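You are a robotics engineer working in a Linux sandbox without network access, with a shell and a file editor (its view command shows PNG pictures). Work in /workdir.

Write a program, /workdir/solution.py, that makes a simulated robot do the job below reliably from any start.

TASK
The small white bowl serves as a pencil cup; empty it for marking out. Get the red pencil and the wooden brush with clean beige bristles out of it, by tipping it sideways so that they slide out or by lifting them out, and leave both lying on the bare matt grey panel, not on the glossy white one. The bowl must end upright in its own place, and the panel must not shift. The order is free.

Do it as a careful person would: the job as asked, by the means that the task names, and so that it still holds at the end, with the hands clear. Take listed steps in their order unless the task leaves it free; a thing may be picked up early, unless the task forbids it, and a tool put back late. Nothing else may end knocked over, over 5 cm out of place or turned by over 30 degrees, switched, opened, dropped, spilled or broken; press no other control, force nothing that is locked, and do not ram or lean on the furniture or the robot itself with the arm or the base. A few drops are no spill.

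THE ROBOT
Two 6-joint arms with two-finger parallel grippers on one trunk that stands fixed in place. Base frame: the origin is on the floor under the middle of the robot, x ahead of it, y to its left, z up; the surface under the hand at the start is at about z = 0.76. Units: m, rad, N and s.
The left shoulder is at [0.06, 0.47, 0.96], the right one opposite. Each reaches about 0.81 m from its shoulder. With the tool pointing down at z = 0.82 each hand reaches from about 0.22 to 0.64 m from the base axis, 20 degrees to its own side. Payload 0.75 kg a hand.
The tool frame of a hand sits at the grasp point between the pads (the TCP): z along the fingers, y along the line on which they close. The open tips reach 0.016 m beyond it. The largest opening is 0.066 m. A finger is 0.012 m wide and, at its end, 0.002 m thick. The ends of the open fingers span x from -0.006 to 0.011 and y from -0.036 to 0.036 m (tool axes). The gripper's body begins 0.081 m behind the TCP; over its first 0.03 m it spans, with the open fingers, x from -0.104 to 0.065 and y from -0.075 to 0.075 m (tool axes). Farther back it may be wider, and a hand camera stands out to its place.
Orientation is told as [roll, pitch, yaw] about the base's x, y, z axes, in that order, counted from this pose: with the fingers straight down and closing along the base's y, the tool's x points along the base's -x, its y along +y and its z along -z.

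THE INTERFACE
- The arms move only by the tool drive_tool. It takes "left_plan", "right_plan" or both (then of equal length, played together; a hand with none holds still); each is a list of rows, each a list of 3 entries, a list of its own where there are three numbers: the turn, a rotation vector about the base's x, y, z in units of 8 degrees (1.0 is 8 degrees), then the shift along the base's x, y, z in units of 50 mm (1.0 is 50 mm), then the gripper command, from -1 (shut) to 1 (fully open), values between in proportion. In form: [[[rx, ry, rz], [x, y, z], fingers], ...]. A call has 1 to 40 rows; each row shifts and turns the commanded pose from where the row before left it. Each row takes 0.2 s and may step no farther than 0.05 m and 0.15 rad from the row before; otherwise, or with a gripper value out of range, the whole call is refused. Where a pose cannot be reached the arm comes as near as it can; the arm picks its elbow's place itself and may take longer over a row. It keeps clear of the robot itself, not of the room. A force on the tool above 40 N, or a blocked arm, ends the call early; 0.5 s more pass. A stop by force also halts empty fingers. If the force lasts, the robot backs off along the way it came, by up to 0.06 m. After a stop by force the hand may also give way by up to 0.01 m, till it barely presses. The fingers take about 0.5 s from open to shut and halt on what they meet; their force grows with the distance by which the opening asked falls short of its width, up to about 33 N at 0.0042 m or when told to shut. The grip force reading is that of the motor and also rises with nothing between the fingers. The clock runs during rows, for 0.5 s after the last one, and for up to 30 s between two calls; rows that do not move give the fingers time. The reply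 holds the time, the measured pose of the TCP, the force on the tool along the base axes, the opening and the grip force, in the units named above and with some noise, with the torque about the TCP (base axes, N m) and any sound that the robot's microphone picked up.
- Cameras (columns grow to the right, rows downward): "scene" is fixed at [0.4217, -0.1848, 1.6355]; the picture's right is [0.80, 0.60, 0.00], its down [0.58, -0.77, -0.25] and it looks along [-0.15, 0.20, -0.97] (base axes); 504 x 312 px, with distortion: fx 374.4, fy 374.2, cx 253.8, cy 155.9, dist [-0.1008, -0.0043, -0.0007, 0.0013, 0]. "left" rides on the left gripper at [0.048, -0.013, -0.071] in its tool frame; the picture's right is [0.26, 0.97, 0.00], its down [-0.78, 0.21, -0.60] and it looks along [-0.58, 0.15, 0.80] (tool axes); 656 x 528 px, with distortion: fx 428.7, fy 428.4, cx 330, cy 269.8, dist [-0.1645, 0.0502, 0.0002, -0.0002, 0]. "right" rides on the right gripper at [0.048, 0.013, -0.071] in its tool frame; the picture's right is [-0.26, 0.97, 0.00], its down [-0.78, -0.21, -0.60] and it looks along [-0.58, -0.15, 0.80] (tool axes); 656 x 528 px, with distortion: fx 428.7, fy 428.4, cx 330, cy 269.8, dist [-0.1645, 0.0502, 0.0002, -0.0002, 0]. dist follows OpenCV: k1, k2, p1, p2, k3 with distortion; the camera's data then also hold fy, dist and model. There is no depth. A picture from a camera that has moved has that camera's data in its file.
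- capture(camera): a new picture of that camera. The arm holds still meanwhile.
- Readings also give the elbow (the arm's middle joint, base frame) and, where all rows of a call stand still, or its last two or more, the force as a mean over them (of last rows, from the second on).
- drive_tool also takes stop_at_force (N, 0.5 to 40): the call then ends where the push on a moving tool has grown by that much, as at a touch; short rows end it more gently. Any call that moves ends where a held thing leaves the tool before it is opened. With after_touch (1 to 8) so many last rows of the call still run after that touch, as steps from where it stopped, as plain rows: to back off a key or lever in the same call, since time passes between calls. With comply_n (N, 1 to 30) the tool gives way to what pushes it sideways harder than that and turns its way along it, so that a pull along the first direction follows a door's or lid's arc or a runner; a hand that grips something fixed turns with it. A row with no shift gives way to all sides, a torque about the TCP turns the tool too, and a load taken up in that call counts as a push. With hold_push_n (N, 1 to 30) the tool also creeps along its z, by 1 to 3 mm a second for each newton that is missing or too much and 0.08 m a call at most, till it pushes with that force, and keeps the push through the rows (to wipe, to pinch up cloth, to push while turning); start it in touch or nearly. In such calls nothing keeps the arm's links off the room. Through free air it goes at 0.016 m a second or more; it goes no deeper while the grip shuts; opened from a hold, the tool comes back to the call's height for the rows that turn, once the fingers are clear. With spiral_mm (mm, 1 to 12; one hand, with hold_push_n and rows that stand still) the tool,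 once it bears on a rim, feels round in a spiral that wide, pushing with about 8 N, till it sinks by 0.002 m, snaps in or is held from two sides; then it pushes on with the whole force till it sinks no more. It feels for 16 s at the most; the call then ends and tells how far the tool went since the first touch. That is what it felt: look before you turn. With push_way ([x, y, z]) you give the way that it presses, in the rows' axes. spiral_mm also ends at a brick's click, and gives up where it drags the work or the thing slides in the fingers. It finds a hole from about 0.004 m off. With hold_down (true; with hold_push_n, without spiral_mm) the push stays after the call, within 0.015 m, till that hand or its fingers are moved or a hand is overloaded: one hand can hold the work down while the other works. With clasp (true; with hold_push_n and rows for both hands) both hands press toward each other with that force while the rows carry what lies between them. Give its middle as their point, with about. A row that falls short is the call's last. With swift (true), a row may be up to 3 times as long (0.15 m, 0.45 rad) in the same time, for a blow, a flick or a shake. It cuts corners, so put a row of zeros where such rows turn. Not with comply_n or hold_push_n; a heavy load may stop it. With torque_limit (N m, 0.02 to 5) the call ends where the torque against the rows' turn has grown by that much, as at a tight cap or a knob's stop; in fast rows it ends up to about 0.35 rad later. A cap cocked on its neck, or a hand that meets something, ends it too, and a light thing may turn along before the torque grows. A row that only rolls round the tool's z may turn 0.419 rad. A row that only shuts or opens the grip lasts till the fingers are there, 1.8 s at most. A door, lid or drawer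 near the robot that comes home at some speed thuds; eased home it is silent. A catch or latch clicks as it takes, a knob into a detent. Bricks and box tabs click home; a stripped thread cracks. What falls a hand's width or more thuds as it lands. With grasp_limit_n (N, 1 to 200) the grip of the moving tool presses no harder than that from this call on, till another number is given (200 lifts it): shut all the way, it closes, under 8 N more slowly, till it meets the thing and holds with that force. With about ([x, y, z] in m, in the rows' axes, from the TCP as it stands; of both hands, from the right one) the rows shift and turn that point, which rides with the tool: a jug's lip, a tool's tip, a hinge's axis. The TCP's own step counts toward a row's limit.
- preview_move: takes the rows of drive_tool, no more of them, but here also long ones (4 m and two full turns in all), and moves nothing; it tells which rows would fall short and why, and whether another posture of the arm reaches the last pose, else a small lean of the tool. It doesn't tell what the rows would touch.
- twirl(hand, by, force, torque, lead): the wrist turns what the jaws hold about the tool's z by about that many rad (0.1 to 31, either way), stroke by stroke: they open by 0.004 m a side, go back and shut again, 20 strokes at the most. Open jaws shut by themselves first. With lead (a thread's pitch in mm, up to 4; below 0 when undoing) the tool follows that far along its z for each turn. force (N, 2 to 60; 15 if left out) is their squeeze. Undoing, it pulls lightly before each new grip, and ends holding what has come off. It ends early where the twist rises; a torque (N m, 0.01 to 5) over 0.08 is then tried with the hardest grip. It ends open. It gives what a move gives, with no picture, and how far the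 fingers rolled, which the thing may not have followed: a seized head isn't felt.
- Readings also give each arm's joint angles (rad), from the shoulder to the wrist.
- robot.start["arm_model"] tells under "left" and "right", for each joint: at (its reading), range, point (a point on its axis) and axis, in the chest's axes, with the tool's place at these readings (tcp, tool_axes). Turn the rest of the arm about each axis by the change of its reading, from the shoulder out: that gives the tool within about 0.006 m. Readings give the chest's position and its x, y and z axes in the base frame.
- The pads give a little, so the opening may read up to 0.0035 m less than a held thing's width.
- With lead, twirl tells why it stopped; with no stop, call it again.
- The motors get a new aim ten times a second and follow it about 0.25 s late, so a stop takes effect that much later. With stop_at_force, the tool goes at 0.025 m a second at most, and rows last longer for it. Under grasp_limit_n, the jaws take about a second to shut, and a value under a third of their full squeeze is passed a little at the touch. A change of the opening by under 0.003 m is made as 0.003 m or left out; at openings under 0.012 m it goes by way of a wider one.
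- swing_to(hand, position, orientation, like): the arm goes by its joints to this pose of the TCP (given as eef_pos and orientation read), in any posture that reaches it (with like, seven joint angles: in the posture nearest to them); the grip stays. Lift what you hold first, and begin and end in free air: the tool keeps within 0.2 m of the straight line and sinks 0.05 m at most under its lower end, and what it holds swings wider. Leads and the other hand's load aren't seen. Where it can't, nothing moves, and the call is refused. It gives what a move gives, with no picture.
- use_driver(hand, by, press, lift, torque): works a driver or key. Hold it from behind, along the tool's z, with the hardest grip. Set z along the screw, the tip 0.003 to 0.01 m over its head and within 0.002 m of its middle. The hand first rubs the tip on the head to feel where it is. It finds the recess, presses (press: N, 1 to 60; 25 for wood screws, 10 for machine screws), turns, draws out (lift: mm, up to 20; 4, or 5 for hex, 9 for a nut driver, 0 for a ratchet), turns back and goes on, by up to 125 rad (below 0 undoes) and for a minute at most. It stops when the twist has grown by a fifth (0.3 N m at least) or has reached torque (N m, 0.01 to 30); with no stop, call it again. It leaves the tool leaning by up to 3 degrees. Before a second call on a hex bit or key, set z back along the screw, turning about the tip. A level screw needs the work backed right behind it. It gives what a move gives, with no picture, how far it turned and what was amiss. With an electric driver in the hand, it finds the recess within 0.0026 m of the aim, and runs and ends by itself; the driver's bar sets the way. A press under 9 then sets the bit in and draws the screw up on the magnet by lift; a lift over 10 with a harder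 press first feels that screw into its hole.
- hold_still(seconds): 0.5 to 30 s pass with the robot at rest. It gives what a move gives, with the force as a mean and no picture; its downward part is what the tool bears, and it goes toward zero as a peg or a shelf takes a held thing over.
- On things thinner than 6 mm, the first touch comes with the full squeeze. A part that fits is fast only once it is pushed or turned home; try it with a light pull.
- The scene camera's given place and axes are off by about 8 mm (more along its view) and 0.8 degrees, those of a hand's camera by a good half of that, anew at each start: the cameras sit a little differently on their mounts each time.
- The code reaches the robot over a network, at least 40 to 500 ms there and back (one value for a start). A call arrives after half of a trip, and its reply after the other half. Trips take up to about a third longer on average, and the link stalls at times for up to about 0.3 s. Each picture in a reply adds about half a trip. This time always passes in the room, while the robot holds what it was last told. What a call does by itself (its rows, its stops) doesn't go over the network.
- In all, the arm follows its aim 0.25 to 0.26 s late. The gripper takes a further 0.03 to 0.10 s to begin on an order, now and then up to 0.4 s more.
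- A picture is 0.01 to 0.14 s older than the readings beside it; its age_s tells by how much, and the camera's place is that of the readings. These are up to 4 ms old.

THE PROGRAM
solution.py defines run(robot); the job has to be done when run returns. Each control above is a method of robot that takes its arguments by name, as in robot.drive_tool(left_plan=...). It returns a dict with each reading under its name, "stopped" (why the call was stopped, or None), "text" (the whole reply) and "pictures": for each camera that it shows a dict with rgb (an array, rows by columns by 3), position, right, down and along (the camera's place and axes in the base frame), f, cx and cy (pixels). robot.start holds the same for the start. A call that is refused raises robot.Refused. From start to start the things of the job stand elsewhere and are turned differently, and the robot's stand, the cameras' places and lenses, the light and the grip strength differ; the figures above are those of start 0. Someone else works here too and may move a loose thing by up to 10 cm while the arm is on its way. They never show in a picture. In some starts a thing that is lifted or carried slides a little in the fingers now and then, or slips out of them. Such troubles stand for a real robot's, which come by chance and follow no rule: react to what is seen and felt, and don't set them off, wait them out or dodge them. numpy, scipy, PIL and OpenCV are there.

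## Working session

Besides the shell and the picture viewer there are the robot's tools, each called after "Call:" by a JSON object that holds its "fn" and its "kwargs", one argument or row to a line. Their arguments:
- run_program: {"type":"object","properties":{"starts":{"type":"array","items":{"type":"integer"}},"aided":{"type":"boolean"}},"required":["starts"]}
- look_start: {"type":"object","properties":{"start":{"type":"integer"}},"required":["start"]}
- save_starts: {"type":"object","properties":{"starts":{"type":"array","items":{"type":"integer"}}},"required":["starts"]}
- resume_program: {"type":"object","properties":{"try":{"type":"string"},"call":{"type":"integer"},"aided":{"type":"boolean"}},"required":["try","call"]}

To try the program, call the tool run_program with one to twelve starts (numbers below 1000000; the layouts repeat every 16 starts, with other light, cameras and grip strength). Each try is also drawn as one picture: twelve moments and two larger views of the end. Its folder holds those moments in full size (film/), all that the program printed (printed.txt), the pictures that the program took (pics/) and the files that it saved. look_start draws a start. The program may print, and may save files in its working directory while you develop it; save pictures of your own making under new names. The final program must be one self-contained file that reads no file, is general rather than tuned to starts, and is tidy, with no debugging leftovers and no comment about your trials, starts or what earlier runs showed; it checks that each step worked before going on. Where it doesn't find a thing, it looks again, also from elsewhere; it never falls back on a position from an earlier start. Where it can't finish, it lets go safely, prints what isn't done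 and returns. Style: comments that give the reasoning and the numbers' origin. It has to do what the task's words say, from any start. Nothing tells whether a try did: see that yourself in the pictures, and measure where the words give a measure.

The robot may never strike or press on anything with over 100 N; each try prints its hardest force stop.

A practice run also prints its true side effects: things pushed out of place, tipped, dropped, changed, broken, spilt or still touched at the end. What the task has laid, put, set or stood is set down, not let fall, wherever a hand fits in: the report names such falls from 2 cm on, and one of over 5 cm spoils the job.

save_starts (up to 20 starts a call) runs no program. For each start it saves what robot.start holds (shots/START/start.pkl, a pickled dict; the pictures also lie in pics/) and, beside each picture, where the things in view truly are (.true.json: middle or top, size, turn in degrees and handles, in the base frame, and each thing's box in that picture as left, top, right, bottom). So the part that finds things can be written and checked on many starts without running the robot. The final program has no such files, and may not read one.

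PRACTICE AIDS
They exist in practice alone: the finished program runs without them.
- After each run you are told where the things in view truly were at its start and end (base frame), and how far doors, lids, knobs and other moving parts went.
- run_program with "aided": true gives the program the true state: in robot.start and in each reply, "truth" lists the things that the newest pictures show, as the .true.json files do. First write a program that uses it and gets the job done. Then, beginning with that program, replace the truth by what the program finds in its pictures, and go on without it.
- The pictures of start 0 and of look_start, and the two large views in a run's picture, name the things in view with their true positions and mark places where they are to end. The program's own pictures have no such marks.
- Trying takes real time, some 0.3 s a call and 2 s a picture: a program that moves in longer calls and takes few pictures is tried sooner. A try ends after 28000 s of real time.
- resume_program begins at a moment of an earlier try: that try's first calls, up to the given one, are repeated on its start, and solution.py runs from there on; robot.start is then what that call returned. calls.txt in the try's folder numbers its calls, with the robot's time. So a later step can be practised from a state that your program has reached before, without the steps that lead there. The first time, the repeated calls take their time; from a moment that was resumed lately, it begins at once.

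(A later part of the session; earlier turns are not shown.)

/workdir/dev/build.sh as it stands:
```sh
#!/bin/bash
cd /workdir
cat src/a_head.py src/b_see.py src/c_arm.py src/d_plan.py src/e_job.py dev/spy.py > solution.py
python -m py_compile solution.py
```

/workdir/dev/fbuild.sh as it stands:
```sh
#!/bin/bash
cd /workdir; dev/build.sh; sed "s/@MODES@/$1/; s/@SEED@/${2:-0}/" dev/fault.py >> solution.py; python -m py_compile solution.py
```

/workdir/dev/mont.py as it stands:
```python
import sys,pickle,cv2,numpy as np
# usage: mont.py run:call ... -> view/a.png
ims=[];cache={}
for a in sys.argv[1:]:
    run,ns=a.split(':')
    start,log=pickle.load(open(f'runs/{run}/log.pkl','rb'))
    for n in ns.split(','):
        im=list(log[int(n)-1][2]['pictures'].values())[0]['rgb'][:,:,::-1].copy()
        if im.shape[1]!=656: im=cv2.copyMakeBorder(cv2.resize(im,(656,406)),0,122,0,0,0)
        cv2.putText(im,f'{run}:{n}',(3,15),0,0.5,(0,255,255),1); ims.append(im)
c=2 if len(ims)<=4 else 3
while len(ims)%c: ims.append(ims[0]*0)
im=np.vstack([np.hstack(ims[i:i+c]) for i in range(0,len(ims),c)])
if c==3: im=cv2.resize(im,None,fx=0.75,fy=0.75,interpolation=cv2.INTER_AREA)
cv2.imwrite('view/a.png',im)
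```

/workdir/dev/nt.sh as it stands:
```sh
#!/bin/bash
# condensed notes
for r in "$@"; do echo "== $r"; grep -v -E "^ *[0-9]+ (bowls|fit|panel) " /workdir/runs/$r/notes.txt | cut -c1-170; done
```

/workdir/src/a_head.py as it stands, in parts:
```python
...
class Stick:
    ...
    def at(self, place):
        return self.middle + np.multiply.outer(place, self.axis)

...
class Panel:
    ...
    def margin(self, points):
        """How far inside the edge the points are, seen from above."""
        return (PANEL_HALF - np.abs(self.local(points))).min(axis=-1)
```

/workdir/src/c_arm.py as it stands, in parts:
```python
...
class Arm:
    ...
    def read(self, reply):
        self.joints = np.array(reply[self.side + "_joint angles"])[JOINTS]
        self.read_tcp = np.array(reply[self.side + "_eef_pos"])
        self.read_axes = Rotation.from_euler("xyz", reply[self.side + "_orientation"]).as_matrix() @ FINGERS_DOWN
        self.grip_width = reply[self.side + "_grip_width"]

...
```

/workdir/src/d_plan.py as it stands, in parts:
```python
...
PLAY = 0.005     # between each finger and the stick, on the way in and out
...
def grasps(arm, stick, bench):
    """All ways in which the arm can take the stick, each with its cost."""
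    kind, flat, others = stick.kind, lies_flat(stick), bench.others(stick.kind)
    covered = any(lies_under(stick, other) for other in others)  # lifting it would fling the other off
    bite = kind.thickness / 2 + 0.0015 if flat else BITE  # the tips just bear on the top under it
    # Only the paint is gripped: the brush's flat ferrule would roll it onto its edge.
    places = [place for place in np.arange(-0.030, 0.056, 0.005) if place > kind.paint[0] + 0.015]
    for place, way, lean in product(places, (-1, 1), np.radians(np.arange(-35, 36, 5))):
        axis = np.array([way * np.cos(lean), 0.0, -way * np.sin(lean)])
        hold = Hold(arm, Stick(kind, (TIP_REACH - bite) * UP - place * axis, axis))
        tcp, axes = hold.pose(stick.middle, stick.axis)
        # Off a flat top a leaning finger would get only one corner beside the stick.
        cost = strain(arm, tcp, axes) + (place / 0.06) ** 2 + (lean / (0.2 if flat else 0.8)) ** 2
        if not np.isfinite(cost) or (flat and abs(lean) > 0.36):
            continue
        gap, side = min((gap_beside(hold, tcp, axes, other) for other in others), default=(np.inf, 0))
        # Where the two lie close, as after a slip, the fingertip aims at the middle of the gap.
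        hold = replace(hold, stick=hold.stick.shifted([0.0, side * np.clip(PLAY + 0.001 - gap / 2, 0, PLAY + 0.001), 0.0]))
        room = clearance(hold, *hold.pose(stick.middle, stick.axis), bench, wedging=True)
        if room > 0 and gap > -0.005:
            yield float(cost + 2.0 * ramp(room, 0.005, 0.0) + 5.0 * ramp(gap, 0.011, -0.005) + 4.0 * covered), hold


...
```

Call:
{"fn": "run_program", "kwargs": {
  "starts": [13,0,14],
  "aided": true
}}

```text
start 13: the program ran to its end; ended at 132 s after 87 calls; force stops 0; side effects: none; picture: runs/014_start13/film.png
truly, at the start (base frame, m): pencil middle [0.435, 0.049, 0.81], turned -90.0 degrees; bare panel top [0.393, -0.167, 0.768], turned 72.0 degrees; paint brush middle [0.46, 0.049, 0.809], turned -93.0 degrees; bare panel middle [0.393, -0.167, 0.764], turned 74.0 degrees; small bowl middle [0.45, 0.01, 0.786], turned -90.0 degrees; painted board middle [0.655, -0.164, 0.764], turned -91.0 degrees; unpainted slat middle [0.58, 0.25, 0.764], turned -89.0 degrees; red-tipped slat middle [0.677, -0.232, 0.772], turned -92.0 degrees; blue-dabbed slat middle [0.681, -0.205, 0.772], turned -91.0 degrees; red-streaked slat middle [0.682, -0.172, 0.772], turned -92.0 degrees; paper sheet middle [0.65, -0.35, 0.76], its own corners [[0.501, -0.245, 0.76], [0.501, -0.455, 0.761], [0.798, -0.455, 0.761], [0.798, -0.245, 0.76]], 100% lying open; glued panel middle [0.657, -0.343, 0.764], turned -88.0 degrees; pink-and-green slat middle [0.682, -0.139, 0.772], turned -90.0 degrees; unpainted slat middle [0.586, 0.298, 0.764], turned -90.0 degrees; red-blotched slat middle [0.682, -0.109, 0.772], turned -88.0 degrees; glue brush middle [0.54, -0.513, 0.764], turned 38.0 degrees
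truly, at the end (base frame, m): pencil middle [0.387, -0.198, 0.772], turned -175.0 degrees; bare panel top [0.392, -0.162, 0.768], turned 72.0 degrees; paint brush middle [0.403, -0.139, 0.772], turned -168.0 degrees; glue brush middle [0.54, -0.513, 0.764], turned 38.0 degrees; veined round pebble middle [0.491, -0.64, 0.767], turned 66.0 degrees; chipped pebble middle [0.506, -0.64, 0.768], turned 111.0 degrees; small veined angular pebble middle [0.515, -0.63, 0.767], turned 22.0 degrees; round pebble middle [0.5, -0.656, 0.769], turned -29.0 degrees; unpainted slat middle [0.58, 0.442, 0.764], turned -91.0 degrees; large angular pebble middle [0.529, -0.641, 0.771], turned -136.0 degrees; speckled round pebble middle [0.499, -0.673, 0.767], turned -142.0 degrees; unpainted slat middle [0.586, 0.394, 0.764], turned -90.0 degrees; veined angular pebble middle [0.518, -0.664, 0.767], turned 40.0 degrees; long pebble middle [0.552, -0.63, 0.767], turned 14.0 degrees; unpainted slat middle [0.58, 0.346, 0.764], turned -87.0 degrees; angular pebble middle [0.537, -0.665, 0.769], turned -60.0 degrees
Setback: fault B 0.78
The pencil and the brush lie on the grey panel.

start 0: the program ran to its end; ended at 170 s after 85 calls; force stops 0; side effects: none; picture: runs/014_start0/film.png
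truly, at the start (base frame, m): pencil middle [0.435, 0.149, 0.81], turned -90.0 degrees; bare panel top [0.348, -0.121, 0.768], turned -72.0 degrees; paint brush middle [0.46, 0.149, 0.809], turned -93.0 degrees; bare panel middle [0.348, -0.121, 0.764], turned -70.0 degrees; small bowl middle [0.45, 0.11, 0.786], turned -90.0 degrees; painted board middle [0.655, -0.064, 0.764], turned -91.0 degrees; unpainted slat middle [0.58, 0.35, 0.764], turned -89.0 degrees; pink-and-green slat middle [0.682, -0.038, 0.772], turned -90.0 degrees; red-streaked slat middle [0.682, -0.072, 0.772], turned -92.0 degrees; blue-dabbed slat middle [0.681, -0.105, 0.772], turned -91.0 degrees; red-blotched slat middle [0.682, -0.009, 0.772], turned -88.0 degrees; red-tipped slat middle [0.677, -0.132, 0.772], turned -92.0 degrees
truly, at the end (base frame, m): pencil middle [0.335, -0.096, 0.772], turned -5.0 degrees; bare panel top [0.348, -0.121, 0.768], turned -72.0 degrees; paint brush middle [0.335, -0.135, 0.772], turned -11.0 degrees; veined round pebble middle [0.491, -0.54, 0.767], turned 66.0 degrees; small long pebble middle [0.5, -0.528, 0.766], turned -166.0 degrees; round pebble middle [0.5, -0.556, 0.769], turned -29.0 degrees; chipped pebble middle [0.506, -0.54, 0.768], turned 111.0 degrees; small veined angular pebble middle [0.515, -0.53, 0.767], turned 22.0 degrees; speckled round pebble middle [0.5, -0.573, 0.767], turned -142.0 degrees; small veined round pebble middle [0.499, -0.587, 0.767], turned -80.0 degrees; large angular pebble middle [0.529, -0.541, 0.771], turned -136.0 degrees; veined angular pebble middle [0.519, -0.564, 0.767], turned 40.0 degrees; speckled long pebble middle [0.512, -0.579, 0.766], turned 34.0 degrees; speckled round pebble middle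 [0.5, -0.605, 0.767], turned 147.0 degrees; speckled round pebble middle [0.515, -0.594, 0.77], turned -163.0 degrees; round pebble middle [0.495, -0.624, 0.77], turned 125.0 degrees
Setback: the left arm stopped: stopped in row 7 (left hand): the held thing left the tool; the commanded pose is now the measured one
The pencil and the brush lie on the grey panel.

start 14: the program ran to its end; ended at 100 s after 65 calls; force stops 0; side effects: none; picture: runs/014_start14/film.png
truly, at the start (base frame, m): pencil middle [0.435, 0.049, 0.81], turned -90.0 degrees; bare panel top [0.412, -0.176, 0.768], turned 10.0 degrees; paint brush middle [0.46, 0.049, 0.809], turned -93.0 degrees; bare panel middle [0.412, -0.176, 0.764], turned 12.0 degrees; small bowl middle [0.45, 0.01, 0.786], turned -90.0 degrees; unpainted slat middle [0.58, 0.25, 0.764], turned -89.0 degrees; unpainted slat middle [0.586, 0.298, 0.764], turned -90.0 degrees; painted board middle [0.655, -0.164, 0.764], turned -91.0 degrees; red-tipped slat middle [0.677, -0.232, 0.772], turned -92.0 degrees; blue-dabbed slat middle [0.681, -0.205, 0.772], turned -91.0 degrees; unpainted slat middle [0.58, 0.346, 0.764], turned -87.0 degrees; paper sheet middle [0.65, -0.35, 0.76], its own corners [[0.502, -0.245, 0.76], [0.502, -0.455, 0.761], [0.798, -0.455, 0.761], [0.799, -0.245, 0.76]], 100% lying open; glued panel middle [0.657, -0.343, 0.764], turned -88.0 degrees; red-streaked slat middle [0.682, -0.172, 0.772], turned -92.0 degrees; pink-and-green slat middle [0.682, -0.138, 0.772], turned -90.0 degrees; red-blotched slat middle [0.682, -0.109, 0.772], turned -88.0 degrees
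truly, at the end (base frame, m): pencil middle [0.445, -0.17, 0.777], turned -100.0 degrees; bare panel top [0.412, -0.176, 0.768], turned 10.0 degrees; paint brush middle [0.501, -0.052, 0.769], turned -135.0 degrees; glue brush middle [0.54, -0.513, 0.764], turned 38.0 degrees; veined round pebble middle [0.491, -0.64, 0.767], turned 66.0 degrees; chipped pebble middle [0.506, -0.64, 0.768], turned 111.0 degrees; small veined angular pebble middle [0.515, -0.63, 0.767], turned 22.0 degrees; round pebble middle [0.5, -0.656, 0.769], turned -29.0 degrees; unpainted slat middle [0.58, 0.442, 0.764], turned -91.0 degrees; large angular pebble middle [0.529, -0.641, 0.771], turned -136.0 degrees; veined angular pebble middle [0.519, -0.664, 0.767], turned 40.0 degrees; unpainted slat middle [0.586, 0.394, 0.764], turned -90.0 degrees; long pebble middle [0.552, -0.63, 0.767], turned 14.0 degrees; unpainted slat middle [0.58, 0.346, 0.764], turned -87.0 degrees; angular pebble middle [0.537, -0.665, 0.769], turned -60.0 degrees; angular pebble middle [0.547, -0.65, 0.768], turned 112.0 degrees
Setback: fault B 0.36
Setback: what is left is out of sight, out of reach or has no room for the fingers
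Setback: what is left is out of sight, out of reach or has no room for the fingers
Setback: what is left is out of sight, out of reach or has no room for the fingers
Setback: what is left is out of sight, out of reach or has no room for the fingers
Setback: what is left is out of sight, out of reach or has no room for the fingers
Setback: what is left is out of sight, out of reach or has no room for the fingers
Not seen lying on the grey panel: brush
```

```bash
cd /workdir && python dev/ev.py 014; dev/nt.sh 014_start13 014_start14 | grep -v "close fit" | head -70
```

```text
014_start0 n=85 pen m12 z772 bru m7 z772 gap30 dpanel 0/0 dbowl 0 | grasp -0/-1/1 1/-1/0 1/-0/0 | w 14.6 6.1 14.3 | rel 0/3/-3 0/-1/-1 | misfit 3.1
       25 SETBACK Setback('the left arm stopped: stopped in row 7 (left hand): the held thing left the tool; the commanded pose is now the measured
014_start13 n=87 pen m5 z772 bru m8 z772 gap47 dpanel 5/0 dbowl 0 | grasp -2/0/0 1/1/1 -0/0/-3 | w 5.9 15.0 5.3 | rel -0/-1/0 0/-1/-1 | misfit 2.2
       28 SETBACK Setback('fault B 0.78')
014_start14 n=65 pen m12 z777 bru m-102 z769 gap8 dpanel 0/0 dbowl 0 | grasp -1/-2/-0 -0/0/1 | w 15.1 5.0 | rel 2/0/0 | misfit 2.5
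       28 SETBACK Setback('fault B 0.36')
       59 SETBACK Setback('what is left is out of sight, out of reach or has no room for the fingers')
       60 SETBACK Setback('what is left is out of sight, out of reach or has no room for the fingers')
       61 SETBACK Setback('what is left is out of sight, out of reach or has no room for the fingers')
       62 SETBACK Setback('what is left is out of sight, out of reach or has no room for the fingers')
       63 SETBACK Setback('what is left is out of sight, out of reach or has no room for the fingers')
       64 SETBACK Setback('what is left is out of sight, out of reach or has no room for the fingers')
== 014_start13
  0 MODE B
  5    TRUE pencil [435.  49. 810.] -90.0 23 [0.778, 0.842]
  5    TRUE paint brush [460.  49. 809.] -93.0 20 [0.776, 0.842]
  5 survey [panel [ 382. -166.] yaw 75.0] [438.  12. 811.] [pen [421.9  50.3 811. ] yaw 90.6 rise 19.6] [bru [447.1  48.3 811. ] yaw 87.2 rise 20.0]
  5 plan [right c=0.7 final=True s=-15 way=-1 lean=0 -> [bru [ 388.2 -142.8  772. ] yaw 5.0 rise 0.0]]
  7    TRUE bare panel [ 393. -167.  764.] 74.0 0 [0.76, 0.768]
  7    TRUE small bowl [450.  10. 786.] -90.0 0 [0.76, 0.811]
 15 plan [right c=1.0 final=True s=-25 way=-1 lean=0 -> [pen [ 406.9 -151.4  771.8] yaw 5.3 rise 0.0]]
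 23 at grasp [-2.1  0.5  0.5] [ 0.05 -0.22 -0.6 ]
 24 grip 0.0059
 28 SETBACK Setback('fault B 0.78')
 31    TRUE pencil [403. -85. 770.] -158.0 123 [0.758, 0.783]
 31 survey [panel [ 400. -174.] yaw 75.0] [456.   2. 811.] [pen [410. -92. 768.] yaw 23.2 rise 0.0] [bru [465.5  39.5 811.1] yaw 87.5 rise 20.0]
 31 plan [right c=1.2 final=True s=-16 way=-1 lean=5 -> [bru [ 406.2 -150.8  772. ] yaw 10.0 rise 0.0]]
 39 plan [right c=1.1 final=True s=-16 way=-1 lean=5 -> [bru [ 406.8 -151.4  772. ] yaw 10.3 rise 0.0]]
 47 at grasp [1.4 1.  0.9] [0.15 0.36 0.01]
 48 grip 0.0150
 54 at release [-0.  -0.9  0.3] [bru [ 406.7 -152.3  782.4] yaw 10.2 rise -0.1]
 59    TRUE paint brush [ 404. -144.  772.] -168.0 0 [0.767, 0.777]
 59 survey [panel [ 402. -176.] yaw 75.0] [458.   2. 811.] [pen [410.7 -92.7 768. ] yaw 23.2 rise 0.0] [bru [ 410.4 -152.5  768. ] yaw 12.3 rise 0.0]
 59 plan [right c=0.5 final=True s=0 way=-1 lean=0 -> [pen [ 395.8 -199.2  771.8] yaw 10.0 rise 0.0]]
 67 plan [right c=0.6 final=True s=0 way=-1 lean=0 -> [pen [ 392.4 -205.   771.8] yaw 5.2 rise 0.0]]
 75 at grasp [-0.1  0.5 -3.1] [-0.05 -0.01 -0.2 ]
 76 grip 0.0053
 82 at release [ 0.4 -0.6 -0.7] [pen [ 392.7 -205.7  773.7] yaw 5.5 rise -0.1]
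 87    TRUE pencil [ 387. -198.  772.] -175.0 90 [0.768, 0.776]
 87    TRUE paint brush [ 403. -139.  772.] -168.0 0 [0.767, 0.777]
 87 survey [panel [ 398. -168.] yaw 75.0] [456.   4. 811.] [pen [ 394.6 -205.2  768. ] yaw 5.9 rise 0.0] [bru [ 408.1 -146.1  768. ] yaw 13.0 rise 0.0]
 87 cpu 7.3
== 014_start14
  0 MODE B
  5    TRUE pencil [435.  49. 810.] -90.0 23 [0.778, 0.842]
  5    TRUE paint brush [460.  49. 809.] -93.0 20 [0.776, 0.842]
  5    TRUE bare panel [ 412. -176.  764.] 12.0 0 [0.76, 0.768]
  5 survey [panel [ 420. -176.] yaw 12.0] [458.  10. 811.] [pen [442.1  49.3 811. ] yaw 90.5 rise 20.8] [bru [466.4  46.1 810.9] yaw 87.1 rise 21.1]
  5 plan [right c=0.9 final=True s=-16 way=-1 lean=5 -> [bru [ 443.5 -171.   772. ] yaw 82.0 rise 0.0]]
  7    TRUE small bowl [450.  10. 786.] -90.0 0 [0.76, 0.811]
 15 plan [right c=0.8 final=True s=-16 way=-1 lean=5 -> [bru [ 441.3 -176.9  772. ] yaw 79.3 rise 0.0]]
 23 at grasp [-1.2 -1.5 -0. ] [-0.06 -0.27 -0.04]
 24 grip 0.0151
 28 SETBACK Setback('fault B 0.36')
 31    TRUE pencil [436.  49. 810.] -90.0 23 [0.778, 0.842]
 31    TRUE paint brush [456. -33. 809.] -88.0 25 [0.771, 0.848]
 31 survey [panel [ 418. -182.] yaw 12.0] [454.   6. 811.] [pen [440.2  44.5 811. ] yaw 90.3 rise 20.8] [bru [460.7 -40.  811.7] yaw 91.9 rise -18.2]
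 31 plan [right c=1.9 final=True s=34 way=-1 lean=10 -> [pen [ 441.5 -177.   771.8] yaw 82.0 rise 0.0]]
 39 plan [right c=0.9 final=True s=-16 way=-1 lean=5 -> [pen [ 441.5 -176.5  771.8] yaw 79.2 rise 0.0]]
 47 at grasp [-0.3  0.1  0.6] [ 0.22 -0.05  0.17]
 48 grip 0.0050
 54 at release [2.  0.2 0.3] [pen [ 443.6 -176.3  781.8] yaw 78.8 rise -0.0]
 59    TRUE pencil [ 445. -170.  777.] -100.0 28 [0.766, 0.788]
 59    TRUE paint brush [501. -52. 769.] -135.0 5 [0.759, 0.779]
 59 survey [panel [ 418. -180.] yaw 12.0] [454.   6. 811.] [pen [ 450.9 -172.6  768. ] yaw 80.0 rise 0.0] [bru [503.8 -54.9 768. ] yaw 44.9 rise 0.0]
 59 SETBACK Setback('what is left is out of sight, out of reach or has no room for the fingers')
 60 survey [panel [ 418. -180.] yaw 12.0] [454.   6. 811.] [pen [ 450.7 -173.6  768. ] yaw 80.0 rise 0.0] [bru [503.7 -54.8 768. ] yaw 44.8 rise 0.0]
 60 SETBACK Setback('what is left is out of sight, out of reach or has no room for the fingers')
 61 survey [panel [ 418. -180.] yaw 12.0] [454.   6. 811.] [pen [ 450.7 -173.8  768. ] yaw 80.0 rise 0.0] [bru [503.7 -54.9 768. ] yaw 44.9 rise 0.0]
 61 SETBACK Setback('what is left is out of sight, out of reach or has no room for the fingers')
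 62 survey [panel [ 418. -180.] yaw 12.0] [454.   6. 811.] [pen [ 451.  -172.6  768. ] yaw 80.0 rise 0.0] [bru [504.  -55.1 768. ] yaw 45.3 rise 0.0]
 62 SETBACK Setback('what is left is out of sight, out of reach or has no room for the fingers')
 63 survey [panel [ 418. -180.] yaw 12.0] [456.   6. 811.] [pen [ 451.  -172.6  768. ] yaw 80.0 rise 0.0] [bru [503.7 -54.9 768. ] yaw 45.0 rise 0.0]
 63 SETBACK Setback('what is left is out of sight, out of reach or has no room for the fingers')
 64 survey [panel [ 418. -180.] yaw 12.0] [456.   6. 811.] [pen [ 450.7 -173.8  768. ] yaw 80.0 rise 0.0] [bru [503.9 -55.  768. ] yaw 45.0 rise 0.0]
 64 SETBACK Setback('what is left is out of sight, out of reach or has no room for the fingers')
 65 survey [panel [ 418. -180.] yaw 12.0] [454.   6. 811.] [pen [ 451.  -172.6  768. ] yaw 80.0 rise 0.0] [bru [503.8 -54.9 768. ] yaw 44.7 rise 0.0]
 65 cpu 11.8
```

View /workdir/runs/014_start14/film.png

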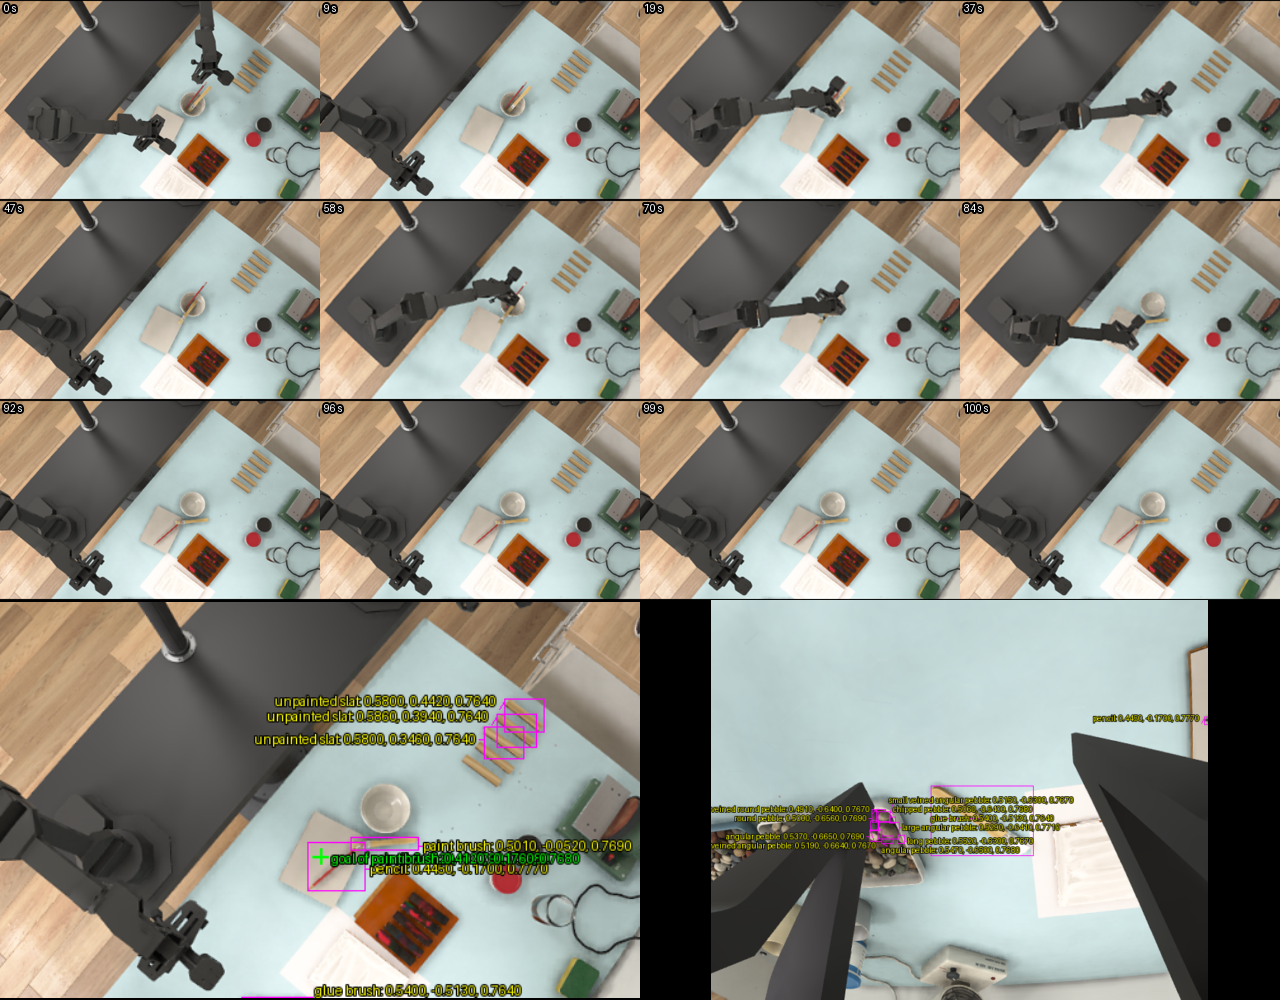

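```bash
cd /workdir && python - <<'EOF'
def sub(path, old, new):
    s=open(path).read(); assert s.count(old)==1,(path,old,s.count(old)); open(path,'w').write(s.replace(old,new))
sub('src/d_plan.py','''    # Only the paint is gripped: the brush's flat ferrule would roll it onto its edge.
    places = [place for place in np.arange(-0.030, 0.056, 0.005) if place > kind.paint[0] + 0.015]
    for place, way, lean in product(places, (-1, 1), np.radians(np.arange(-35, 36, 5))):
''','''    for place, way, lean in product(np.arange(-0.060, 0.076, 0.005), (-1, 1), np.radians(np.arange(-35, 36, 5))):
''')
sub('src/d_plan.py','''        gap, side = min((gap_beside''','''        # The ends are a last resort, and so is the brush's flat ferrule, which rolls it onto its edge.
        cost += 5.0 * (not max(kind.paint[0] + 0.015, -0.031) < place < 0.056)
        # At the panel's edge a single fingertip would bear on it, and drag it along as it shuts.
        cost += 3.0 * (flat and abs(bench.panel.margin(stick.at(place))) < hold.opening / 2 + 0.008)
        gap, side = min((gap_beside''')
sub('src/d_plan.py','''np.clip(PLAY + 0.001 - gap / 2, 0, PLAY + 0.001)''','''np.clip(PLAY + 0.001 - gap / 2, 0, PLAY - 0.001)''')
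EOF
sed -n '/^def grasps/,/^def panel_spots/p' src/d_plan.py; dev/fbuild.sh B
```

```text
def grasps(arm, stick, bench):
    """All ways in which the arm can take the stick, each with its cost."""
    kind, flat, others = stick.kind, lies_flat(stick), bench.others(stick.kind)
    covered = any(lies_under(stick, other) for other in others)  # lifting it would fling the other off
    bite = kind.thickness / 2 + 0.0015 if flat else BITE  # the tips just bear on the top under it
    for place, way, lean in product(np.arange(-0.060, 0.076, 0.005), (-1, 1), np.radians(np.arange(-35, 36, 5))):
        axis = np.array([way * np.cos(lean), 0.0, -way * np.sin(lean)])
        hold = Hold(arm, Stick(kind, (TIP_REACH - bite) * UP - place * axis, axis))
        tcp, axes = hold.pose(stick.middle, stick.axis)
        # Off a flat top a leaning finger would get only one corner beside the stick.
        cost = strain(arm, tcp, axes) + (place / 0.06) ** 2 + (lean / (0.2 if flat else 0.8)) ** 2
        if not np.isfinite(cost) or (flat and abs(lean) > 0.36):
            continue
        # The ends are a last resort, and so is the brush's flat ferrule, which rolls it onto its edge.
        cost += 5.0 * (not max(kind.paint[0] + 0.015, -0.031) < place < 0.056)
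        # At the panel's edge a single fingertip would bear on it, and drag it along as it shuts.
        cost += 3.0 * (flat and abs(bench.panel.margin(stick.at(place))) < hold.opening / 2 + 0.008)
        gap, side = min((gap_beside(hold, tcp, axes, other) for other in others), default=(np.inf, 0))
        # Where the two lie close, as after a slip, the fingertip aims at the middle of the gap.
        hold = replace(hold, stick=hold.stick.shifted([0.0, side * np.clip(PLAY + 0.001 - gap / 2, 0, PLAY - 0.001), 0.0]))
        room = clearance(hold, *hold.pose(stick.middle, stick.axis), bench, wedging=True)
        if room > 0 and gap > -0.005:
            yield float(cost + 2.0 * ramp(room, 0.005, 0.0) + 5.0 * ramp(gap, 0.011, -0.005) + 4.0 * covered), hold


def panel_spots(kind, bench, arm):
```

Call:
{"fn": "run_program", "kwargs": {
  "starts": [13,14,3,11],
  "aided": true
}}

```text
start 13: the program ran to its end; ended at 206 s after 137 calls; force stops 0; side effects: paint brush was dropped, not set down; picture: runs/015_start13/film.png
truly, at the start (base frame, m): pencil middle [0.435, 0.049, 0.81], turned -90.0 degrees; bare panel top [0.393, -0.167, 0.768], turned 72.0 degrees; paint brush middle [0.46, 0.049, 0.809], turned -93.0 degrees; bare panel middle [0.393, -0.167, 0.764], turned 74.0 degrees; small bowl middle [0.45, 0.01, 0.786], turned -90.0 degrees; painted board middle [0.655, -0.164, 0.764], turned -91.0 degrees; unpainted slat middle [0.58, 0.25, 0.764], turned -89.0 degrees; red-tipped slat middle [0.677, -0.232, 0.772], turned -92.0 degrees; blue-dabbed slat middle [0.681, -0.205, 0.772], turned -91.0 degrees; red-streaked slat middle [0.682, -0.172, 0.772], turned -92.0 degrees; paper sheet middle [0.65, -0.35, 0.76], its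 own corners [[0.501, -0.245, 0.76], [0.501, -0.455, 0.761], [0.798, -0.455, 0.761], [0.798, -0.245, 0.76]], 100% lying open; glued panel middle [0.657, -0.343, 0.764], turned -88.0 degrees; pink-and-green slat middle [0.682, -0.139, 0.772], turned -90.0 degrees; unpainted slat middle [0.586, 0.298, 0.764], turned -90.0 degrees; red-blotched slat middle [0.682, -0.109, 0.772], turned -88.0 degrees; glue brush middle [0.54, -0.513, 0.764], turned 38.0 degrees
truly, at the end (base frame, m): pencil middle [0.386, -0.206, 0.772], turned 180.0 degrees; bare panel top [0.393, -0.167, 0.768], turned 72.0 degrees; paint brush middle [0.429, -0.116, 0.772], turned -145.0 degrees; glue brush middle [0.54, -0.513, 0.764], turned 38.0 degrees; veined round pebble middle [0.491, -0.64, 0.767], turned 66.0 degrees; chipped pebble middle [0.506, -0.64, 0.768], turned 111.0 degrees; small veined angular pebble middle [0.515, -0.63, 0.767], turned 22.0 degrees; round pebble middle [0.5, -0.656, 0.769], turned -29.0 degrees; unpainted slat middle [0.58, 0.442, 0.764], turned -91.0 degrees; large angular pebble middle [0.529, -0.641, 0.771], turned -136.0 degrees; speckled round pebble middle [0.499, -0.673, 0.767], turned -142.0 degrees; unpainted slat middle [0.586, 0.394, 0.764], turned -90.0 degrees; veined angular pebble middle [0.518, -0.664, 0.767], turned 40.0 degrees; long pebble middle [0.552, -0.63, 0.767], turned 14.0 degrees; unpainted slat middle [0.58, 0.346, 0.764], turned -87.0 degrees; angular pebble middle [0.537, -0.665, 0.769], turned -60.0 degrees
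Setback: fault B 0.78
Setback: the brush is no longer under the hand
Setback: the brush is no longer under the hand
Setback: the brush is no longer under the hand
Setback: the brush is no longer under the hand
Setback: the brush is no longer under the hand
Setback: the brush is no longer under the hand
Not seen lying on the grey panel: brush

start 14: the program ran to its end; ended at 139 s after 87 calls; force stops 0; side effects: none; picture: runs/015_start14/film.png
truly, at the start (base frame, m): pencil middle [0.435, 0.049, 0.81], turned -90.0 degrees; bare panel top [0.412, -0.176, 0.768], turned 10.0 degrees; paint brush middle [0.46, 0.049, 0.809], turned -93.0 degrees; bare panel middle [0.412, -0.176, 0.764], turned 12.0 degrees; small bowl middle [0.45, 0.01, 0.786], turned -90.0 degrees; unpainted slat middle [0.58, 0.25, 0.764], turned -89.0 degrees; unpainted slat middle [0.586, 0.298, 0.764], turned -90.0 degrees; painted board middle [0.655, -0.164, 0.764], turned -91.0 degrees; red-tipped slat middle [0.677, -0.232, 0.772], turned -92.0 degrees; blue-dabbed slat middle [0.681, -0.205, 0.772], turned -91.0 degrees; unpainted slat middle [0.58, 0.346, 0.764], turned -87.0 degrees; paper sheet middle [0.65, -0.35, 0.76], its own corners [[0.502, -0.245, 0.76], [0.502, -0.455, 0.761], [0.798, -0.455, 0.761], [0.799, -0.245, 0.76]], 100% lying open; glued panel middle [0.657, -0.343, 0.764], turned -88.0 degrees; red-streaked slat middle [0.682, -0.172, 0.772], turned -92.0 degrees; pink-and-green slat middle [0.682, -0.138, 0.772], turned -90.0 degrees; red-blotched slat middle [0.682, -0.109, 0.772], turned -88.0 degrees
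truly, at the end (base frame, m): pencil middle [0.443, -0.169, 0.772], turned -96.0 degrees; bare panel top [0.418, -0.174, 0.768], turned 10.0 degrees; paint brush middle [0.378, -0.179, 0.772], turned -91.0 degrees; glue brush middle [0.54, -0.513, 0.764], turned 38.0 degrees; veined round pebble middle [0.491, -0.64, 0.767], turned 66.0 degrees; chipped pebble middle [0.506, -0.64, 0.768], turned 111.0 degrees; small veined angular pebble middle [0.515, -0.63, 0.767], turned 22.0 degrees; round pebble middle [0.5, -0.656, 0.769], turned -29.0 degrees; unpainted slat middle [0.58, 0.442, 0.764], turned -91.0 degrees; large angular pebble middle [0.529, -0.641, 0.771], turned -136.0 degrees; unpainted slat middle [0.586, 0.394, 0.764], turned -90.0 degrees; veined angular pebble middle [0.519, -0.664, 0.767], turned 40.0 degrees; long pebble middle [0.552, -0.63, 0.767], turned 14.0 degrees; unpainted slat middle [0.58, 0.346, 0.764], turned -87.0 degrees; angular pebble middle [0.537, -0.665, 0.769], turned -60.0 degrees; angular pebble middle [0.547, -0.65, 0.768], turned 112.0 degrees
Setback: fault B 0.36
The pencil and the brush lie on the grey panel.

start 3: the program ran to its end; ended at 132 s after 87 calls; force stops 0; side effects: none; picture: runs/015_start3/film.png
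truly, at the start (base frame, m): pencil middle [0.435, 0.049, 0.81], turned -90.0 degrees; bare panel top [0.321, -0.201, 0.768], turned -102.0 degrees; paint brush middle [0.46, 0.049, 0.809], turned -93.0 degrees; small bowl middle [0.45, 0.01, 0.786], turned -90.0 degrees; bare panel middle [0.321, -0.201, 0.764], turned -100.0 degrees; unpainted slat middle [0.58, 0.25, 0.764], turned -89.0 degrees; unpainted slat middle [0.586, 0.298, 0.764], turned -90.0 degrees; unpainted slat middle [0.58, 0.346, 0.764], turned -87.0 degrees; unpainted slat middle [0.586, 0.394, 0.764], turned -90.0 degrees; unpainted slat middle [0.58, 0.442, 0.764], turned -91.0 degrees; painted board middle [0.655, -0.164, 0.764], turned -91.0 degrees; lid middle [0.78, 0.15, 0.806], turned -90.0 degrees; red-tipped slat middle [0.677, -0.232, 0.772], turned -92.0 degrees; paper sheet middle [0.65, -0.35, 0.76], its own corners [[0.502, -0.245, 0.76], [0.502, -0.455, 0.761], [0.798, -0.455, 0.761], [0.799, -0.245, 0.76]], 100% lying open; blue-dabbed slat middle [0.681, -0.205, 0.772], turned -91.0 degrees; glued panel middle [0.657, -0.343, 0.764], turned -88.0 degrees
truly, at the end (base frame, m): pencil middle [0.313, -0.231, 0.772], turned -170.0 degrees; bare panel top [0.321, -0.201, 0.768], turned -102.0 degrees; paint brush middle [0.326, -0.18, 0.772], turned -170.0 degrees; glue brush middle [0.54, -0.513, 0.764], turned 38.0 degrees; veined round pebble middle [0.491, -0.64, 0.767], turned 66.0 degrees; chipped pebble middle [0.506, -0.64, 0.768], turned 111.0 degrees; small veined angular pebble middle [0.515, -0.63, 0.767], turned 22.0 degrees; round pebble middle [0.5, -0.656, 0.769], turned -29.0 degrees; unpainted slat middle [0.58, 0.442, 0.764], turned -91.0 degrees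; bare panel middle [0.321, -0.201, 0.764], turned -100.0 degrees; large angular pebble middle [0.529, -0.641, 0.771], turned -136.0 degrees; speckled round pebble middle [0.5, -0.673, 0.767], turned -142.0 degrees; unpainted slat middle [0.586, 0.394, 0.764], turned -90.0 degrees; veined angular pebble middle [0.519, -0.664, 0.767], turned 40.0 degrees; long pebble middle [0.552, -0.63, 0.767], turned 14.0 degrees; speckled long pebble middle [0.512, -0.679, 0.766], turned 34.0 degrees
Setback: fault B 0.24
The pencil and the brush lie on the grey panel.

start 11: the program ran to its end; ended at 127 s after 87 calls; force stops 0; side effects: none; picture: runs/015_start11/film.png
truly, at the start (base frame, m): pencil middle [0.435, 0.049, 0.81], turned -90.0 degrees; bare panel top [0.418, -0.232, 0.768], turned -72.0 degrees; paint brush middle [0.46, 0.049, 0.809], turned -93.0 degrees; small bowl middle [0.45, 0.01, 0.786], turned -90.0 degrees; unpainted slat middle [0.58, 0.25, 0.764], turned -89.0 degrees; bare panel middle [0.418, -0.232, 0.764], turned -70.0 degrees; unpainted slat middle [0.58, 0.346, 0.764], turned -87.0 degrees; unpainted slat middle [0.586, 0.394, 0.764], turned -90.0 degrees; red-blotched slat middle [0.682, -0.109, 0.772], turned -88.0 degrees; lid middle [0.78, 0.06, 0.806], turned -90.0 degrees; lid middle [0.78, 0.15, 0.806], turned -90.0 degrees; pink-and-green slat middle [0.682, -0.138, 0.772], turned -90.0 degrees; painted board middle [0.655, -0.164, 0.764], turned -91.0 degrees; red paint pot middle [0.78, 0.06, 0.784], turned -90.0 degrees; black paint pot middle [0.78, 0.15, 0.784], turned -90.0 degrees; unpainted slat middle [0.58, 0.442, 0.764], turned -91.0 degrees
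truly, at the end (base frame, m): pencil middle [0.42, -0.245, 0.772], turned -135.0 degrees; bare panel top [0.418, -0.232, 0.768], turned -72.0 degrees; paint brush middle [0.407, -0.197, 0.772], turned -136.0 degrees; glue brush middle [0.54, -0.513, 0.764], turned 38.0 degrees; veined round pebble middle [0.491, -0.64, 0.767], turned 66.0 degrees; chipped pebble middle [0.506, -0.64, 0.768], turned 111.0 degrees; small veined angular pebble middle [0.515, -0.63, 0.767], turned 22.0 degrees; round pebble middle [0.5, -0.656, 0.769], turned -29.0 degrees; bare panel middle [0.418, -0.232, 0.764], turned -70.0 degrees; unpainted slat middle [0.58, 0.442, 0.764], turned -91.0 degrees; large angular pebble middle [0.529, -0.641, 0.771], turned -136.0 degrees; speckled round pebble middle [0.5, -0.673, 0.767], turned -142.0 degrees; unpainted slat middle [0.586, 0.394, 0.764], turned -90.0 degrees; veined angular pebble middle [0.519, -0.664, 0.767], turned 40.0 degrees; long pebble middle [0.552, -0.63, 0.767], turned 14.0 degrees; speckled long pebble middle [0.512, -0.679, 0.766], turned 34.0 degrees
Setback: fault B 0.20
The pencil and the brush lie on the grey panel.
```

```bash
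cd /workdir && python dev/ev.py 015; dev/nt.sh 015_start13 | sed -n '14,42p'; dev/nt.sh 015_start14 | sed -n '14,50p'; sed -n '58,75p' runs/015_start13/calls.txt | cut -c1-100
```

```text
015_start3 n=87 pen m11 z772 bru m18 z772 gap48 dpanel 0/0 dbowl 0 | grasp -1/0/0 -1/-0/1 -1/-0/-1 | w 14.4 12.8 6.0 | rel 0/-0/0 -1/-1/-1 | misfit 1.2
       28 SETBACK Setback('fault B 0.24')
015_start11 n=87 pen m17 z772 bru m2 z772 gap42 dpanel 0/0 dbowl 0 | grasp -2/-0/-1 -0/-0/1 1/-0/0 | w 3.8 14.3 5.2 | rel 3/-1/0 -0/-0/0 | misfit 2.9
       28 SETBACK Setback('fault B 0.20')
015_start13 n=137 pen m8 z772 bru m-51 z772 gap43 dpanel 0/0 dbowl 0 | grasp 1/1/0 -0/-0/-2 | w 15.0 5.9 | rel -0/0/0 | misfit 2.0
       28 SETBACK Setback('fault B 0.78')
       41 SETBACK Setback('the brush is no longer under the hand')
       82 SETBACK Setback('the brush is no longer under the hand')
       95 SETBACK Setback('the brush is no longer under the hand')
       108 SETBACK Setback('the brush is no longer under the hand')
       121 SETBACK Setback('the brush is no longer under the hand')
       134 SETBACK Setback('the brush is no longer under the hand')
015_start14 n=87 pen m12 z772 bru m12 z772 gap57 dpanel 6/0 dbowl 0 | grasp 1/-0/0 -1/-1/0 -0/1/1 | w 15.1 3.2 13.0 | rel -0/-0/-0 1/0/2 | misfit 2.9
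       28 SETBACK Setback('fault B 0.36')
 28 SETBACK Setback('fault B 0.78')
 31    TRUE paint brush [ 429. -116.  772.] -145.0 1 [0.766, 0.777]
 31 survey [panel [ 400. -174.] yaw 75.0] [456.   4. 811.] [pen [440.5  41.9 811. ] yaw 90.3 rise 19.6] [bru [ 435.1 -123.7  768. ] yaw 35.0 rise 0.0]
 31 plan [right c=0.0 final=True s=-5 way=-1 lean=0 -> [bru [ 406.2 -150.8  772. ] yaw 5.0 rise 0.0]]
 39 plan [right c=0.0 final=True s=-5 way=-1 lean=0 -> [bru [ 406.8 -151.2  772. ] yaw 5.2 rise 0.0]]
 41 SETBACK Setback('the brush is no longer under the hand')
 44 survey [panel [ 402. -174.] yaw 75.0] [458.   2. 811.] [pen [441.1  41.6 811. ] yaw 90.4 rise 19.6] [bru [ 435.7 -124.   768. ] yaw 35.1 rise 0.0]
 44 plan [right c=2.3 final=True s=-20 way=-1 lean=0 -> [pen [ 391.6 -212.6  771.8] yaw -0.0 rise 0.0]]
 52 plan [right c=2.3 final=True s=-25 way=-1 lean=0 -> [pen [ 391.1 -212.9  771.8] yaw 0.2 rise 0.0]]
 54 close fit [pen [438.7  44.3 806.9] yaw 91.9 rise 18.5] 1.8 <139 w6.2 11> [  0.  25. -75.]
 56 close fit [pen [439.   43.6 806.6] yaw 92.1 rise 19.0] 1.9 <140 w6.0 01> [  0.   0. -35.]
 60 at grasp [-0.1 -0.3 -1.9] [ 0.26 -0.03 -0.57]
 61 grip 0.0059
 67 at release [-0.5  0.1  0.3] [pen [ 390.6 -212.8  779.5] yaw 0.3 rise -0.0]
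 72    TRUE pencil [ 386. -206.  772.] 180.0 36 [0.766, 0.777]
 72 survey [panel [ 400. -174.] yaw 75.0] [456.   2. 811.] [pen [ 394.4 -214.6  768. ] yaw 0.6 rise 0.0] [bru [ 435.4 -124.3  768. ] yaw 35.6 rise 0.0]
 72 plan [right c=0.0 final=True s=-5 way=-1 lean=0 -> [bru [ 405.2 -154.7  772. ] yaw 10.0 rise 0.0]]
 80 plan [right c=0.0 final=True s=-5 way=-1 lean=0 -> [bru [ 405.5 -154.8  772. ] yaw 10.3 rise 0.0]]
 82 SETBACK Setback('the brush is no longer under the hand')
 85 survey [panel [ 402. -176.] yaw 75.0] [456.   2. 811.] [pen [ 394.9 -214.7  768. ] yaw 0.6 rise 0.0] [bru [ 435.7 -124.4  768. ] yaw 35.4 rise 0.0]
 85 plan [right c=0.0 final=True s=-5 way=-1 lean=0 -> [bru [ 407.2 -156.7  772. ] yaw 10.0 rise 0.0]]
 93 plan [right c=0.0 final=True s=-5 way=-1 lean=0 -> [bru [ 405.5 -155.3  772. ] yaw 10.3 rise 0.0]]
 95 SETBACK Setback('the brush is no longer under the hand')
 98 survey [panel [ 400. -174.] yaw 75.0] [456.   4. 811.] [pen [ 393.3 -213.4  768. ] yaw 0.7 rise 0.0] [bru [ 434.2 -123.2  768. ] yaw 35.5 rise 0.0]
 98 plan [right c=0.0 final=True s=-5 way=-1 lean=0 -> [bru [ 405.2 -154.7  772. ] yaw 10.0 rise 0.0]]
106 plan [right c=0.0 final=True s=-5 way=-1 lean=0 -> [bru [ 405.3 -155.6  772. ] yaw 10.3 rise 0.0]]
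108 SETBACK Setback('the brush is no longer under the hand')
111 survey [panel [ 400. -174.] yaw 75.0] [456.   2. 811.] [pen [ 393.6 -214.5  768. ] yaw 0.6 rise 0.0] [bru [ 434.5 -124.2  768. ] yaw 35.5 rise 0.0]
111 plan [right c=0.0 final=True s=-5 way=-1 lean=0 -> [bru [ 405.2 -154.7  772. ] yaw 10.0 rise 0.0]]
 28 SETBACK Setback('fault B 0.36')
 31    TRUE pencil [436.  49. 810.] -90.0 23 [0.778, 0.842]
 31    TRUE paint brush [456. -32. 809.] -86.0 24 [0.772, 0.846]
 31 survey [panel [ 418. -182.] yaw 12.0] [456.   6. 811.] [pen [439.8  44.5 811. ] yaw 90.4 rise 20.8] [bru [460.9 -37.8 811.6] yaw 93.1 rise -18.1]
 31 plan [right c=1.9 final=True s=34 way=-1 lean=10 -> [pen [ 441.5 -177.   771.8] yaw 82.0 rise 0.0]]
 39 plan [right c=0.9 final=True s=-16 way=-1 lean=5 -> [pen [ 441.6 -176.4  771.8] yaw 79.2 rise 0.0]]
 41 close fit [pen [443.7  42.4 810.9] yaw 87.9 rise 18.8] 2.4 <142 w6.4 01> [  0.  25. -75.]
 43 close fit [pen [443.4  43.  811.8] yaw 87.7 rise 18.6] 2.5 <138 w6.1 01> [  0.   0. -35.]
 47 at grasp [-0.7 -0.6  0.1] [ 0.06 -0.34  0.22]
 48 grip 0.0032
 54 at release [-0.1 -0.2 -0.5] [pen [ 441.4 -176.6  780.5] yaw 79.5 rise 0.0]
 59    TRUE pencil [ 439. -171.  772.] -96.0 18 [0.767, 0.777]
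 59    TRUE paint brush [455. -30. 809.] -82.0 22 [0.774, 0.844]
 59 survey [panel [ 418. -180.] yaw 12.0] [454.   8. 811.] [pen [ 444.6 -173.   768. ] yaw 83.7 rise 0.0] [bru [460.4 -33.6 811.4] yaw 98.0 rise -18.1]
 59 plan [right c=1.7 final=True s=6 way=-1 lean=30 -> [bru [ 390.6 -185.8  772. ] yaw 82.0 rise 0.0]]
 67 plan [right c=1.7 final=True s=1 way=-1 lean=30 -> [bru [ 382.1 -186.2  772. ] yaw 84.2 rise 0.0]]
 69 close fit [bru [460.1 -36.  808.5] yaw 95.4 rise -23.5] 2.6 <122 w15.6 11> [  0.  25. -75.]
 71 close fit [bru [460.4 -34.6 808.7] yaw 95.5 rise -23.4] 2.9 <127 w15.7 11> [  0.   0. -35.]
 75 at grasp [-0.1  0.9  1.1] [-0.17  0.06 -0.2 ]
 76 grip 0.0130
 82 at release [0.7 0.  1.9] [bru [ 382.8 -186.2  785.5] yaw 84.0 rise 0.1]
 87    TRUE pencil [ 443. -169.  772.] -96.0 0 [0.768, 0.776]
 87    TRUE paint brush [ 378. -179.  772.] -91.0 0 [0.767, 0.777]
 87    TRUE bare panel [ 418. -174.  764.] 12.0 0 [0.76, 0.768]
 87 survey [panel [ 422. -178.] yaw 12.0] [454.   6. 811.] [pen [ 448.9 -171.7  768. ] yaw 83.8 rise 0.0] [bru [ 383.5 -184.9  768. ] yaw 88.7 rise 0.0]
 87 cpu 10.5
58 88.8 s drive_tool
59 90.3 s drive_tool
60 91.6 s drive_tool
61 92.7 s drive_tool
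62 94.9 s drive_tool
63 100.2 s drive_tool
64 102.1 s drive_tool
65 103.8 s drive_tool
66 105.3 s drive_tool
67 106.5 s drive_tool
68 107.6 s drive_tool
69 109.7 s drive_tool
70 111.2 s drive_tool
71 113.9 s drive_tool
72 114.1 s capture
73 119.3 s drive_tool
74 119.5 s capture
75 121.3 s drive_tool
```

```bash
cd /workdir && python dev/mont.py 015_start13:39,41 015_start14:71,87; python - <<'EOF'
import pickle,numpy as np
start,log=pickle.load(open('runs/015_start14/log.pkl','rb'))
for i,(n,k,r) in enumerate(log,1):
    if i<70: continue
    t=[t for t in r.get('truth',[]) if t['name']=='bare panel' and 'top' in t]
    print(i,n,r.get('time'),r.get('right_eef_pos'),r.get('right_force'),r.get('right_grip_width'),t[0]['top'] if t else None, list(r.get('pictures',{})))
EOF
ls runs/015_start14/film
```

```text
70 drive_tool 110.3 [0.4587, -0.0372, 0.8474] [-24.0, -22.7, -1.9] 0.0659 [0.412, -0.176, 0.768] []
71 capture None None None None [0.412, -0.176, 0.768] ['right']
72 drive_tool 112.1 [0.4604, -0.0371, 0.847] [-9.5, -8.7, 0.8] 0.023 [0.412, -0.176, 0.768] []
73 drive_tool 113.6 [0.4617, -0.0348, 0.836] [-22.7, -22.5, -0.1] 0.023 [0.412, -0.176, 0.768] []
74 drive_tool 115.2 [0.4594, -0.0306, 0.8192] [-5.8, -6.5, 3.7] 0.023 [0.412, -0.176, 0.768] []
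75 drive_tool 116.6 [0.4591, -0.0308, 0.8142] [0.8, -0.2, 3.6] 0.023 [0.412, -0.176, 0.768] []
76 drive_tool 118.1 [0.4591, -0.0307, 0.8138] [3.2, 2.6, 5.0] 0.013 [0.412, -0.176, 0.768] []
77 drive_tool 120.5 [0.4617, -0.041, 0.8697] [-2.9, -1.9, -9.4] 0.013 [0.412, -0.176, 0.768] []
78 drive_tool 124.2 [0.3834, -0.1835, 0.8767] [14.8, 8.6, -3.7] 0.013 [0.412, -0.176, 0.768] []
79 drive_tool 126.0 [0.3845, -0.1857, 0.8245] [5.5, 2.1, 7.2] 0.013 [0.412, -0.176, 0.768] []
80 drive_tool 127.8 [0.3819, -0.1848, 0.8021] [0.8, 0.1, 6.6] 0.013 [0.412, -0.176, 0.768] []
81 drive_tool 129.1 [0.3816, -0.1848, 0.7937] [-0.8, -1.8, 7.6] 0.013 [0.412, -0.176, 0.768] []
82 drive_tool 130.5 [0.383, -0.1841, 0.7919] [-4.1, -4.4, 11.0] 0.013 [0.413, -0.175, 0.768] []
83 drive_tool 131.6 [0.3832, -0.1832, 0.7918] [-5.7, -3.5, 11.4] 0.0227 [0.417, -0.174, 0.768] []
84 drive_tool 133.6 [0.3824, -0.1954, 0.8204] [12.4, 8.3, -9.9] 0.023 [0.418, -0.174, 0.768] []
85 drive_tool 135.1 [0.3822, -0.1969, 0.9096] [-1.9, 0.6, -10.5] 0.023 [0.418, -0.174, 0.768] []
86 drive_tool 138.7 [0.3072, -0.47, 1.0062] [9.9, 1.5, -1.3] 0.0659 [0.418, -0.174, 0.768] []
87 capture None None None None [0.418, -0.174, 0.768] ['scene']
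00_0s.png
01_9s.png
02_26s.png
03_38s.png
04_53s.png
05_64s.png
06_81s.png
07_93s.png
08_104s.png
09_117s.png
10_139s.png
11_139s.png
```

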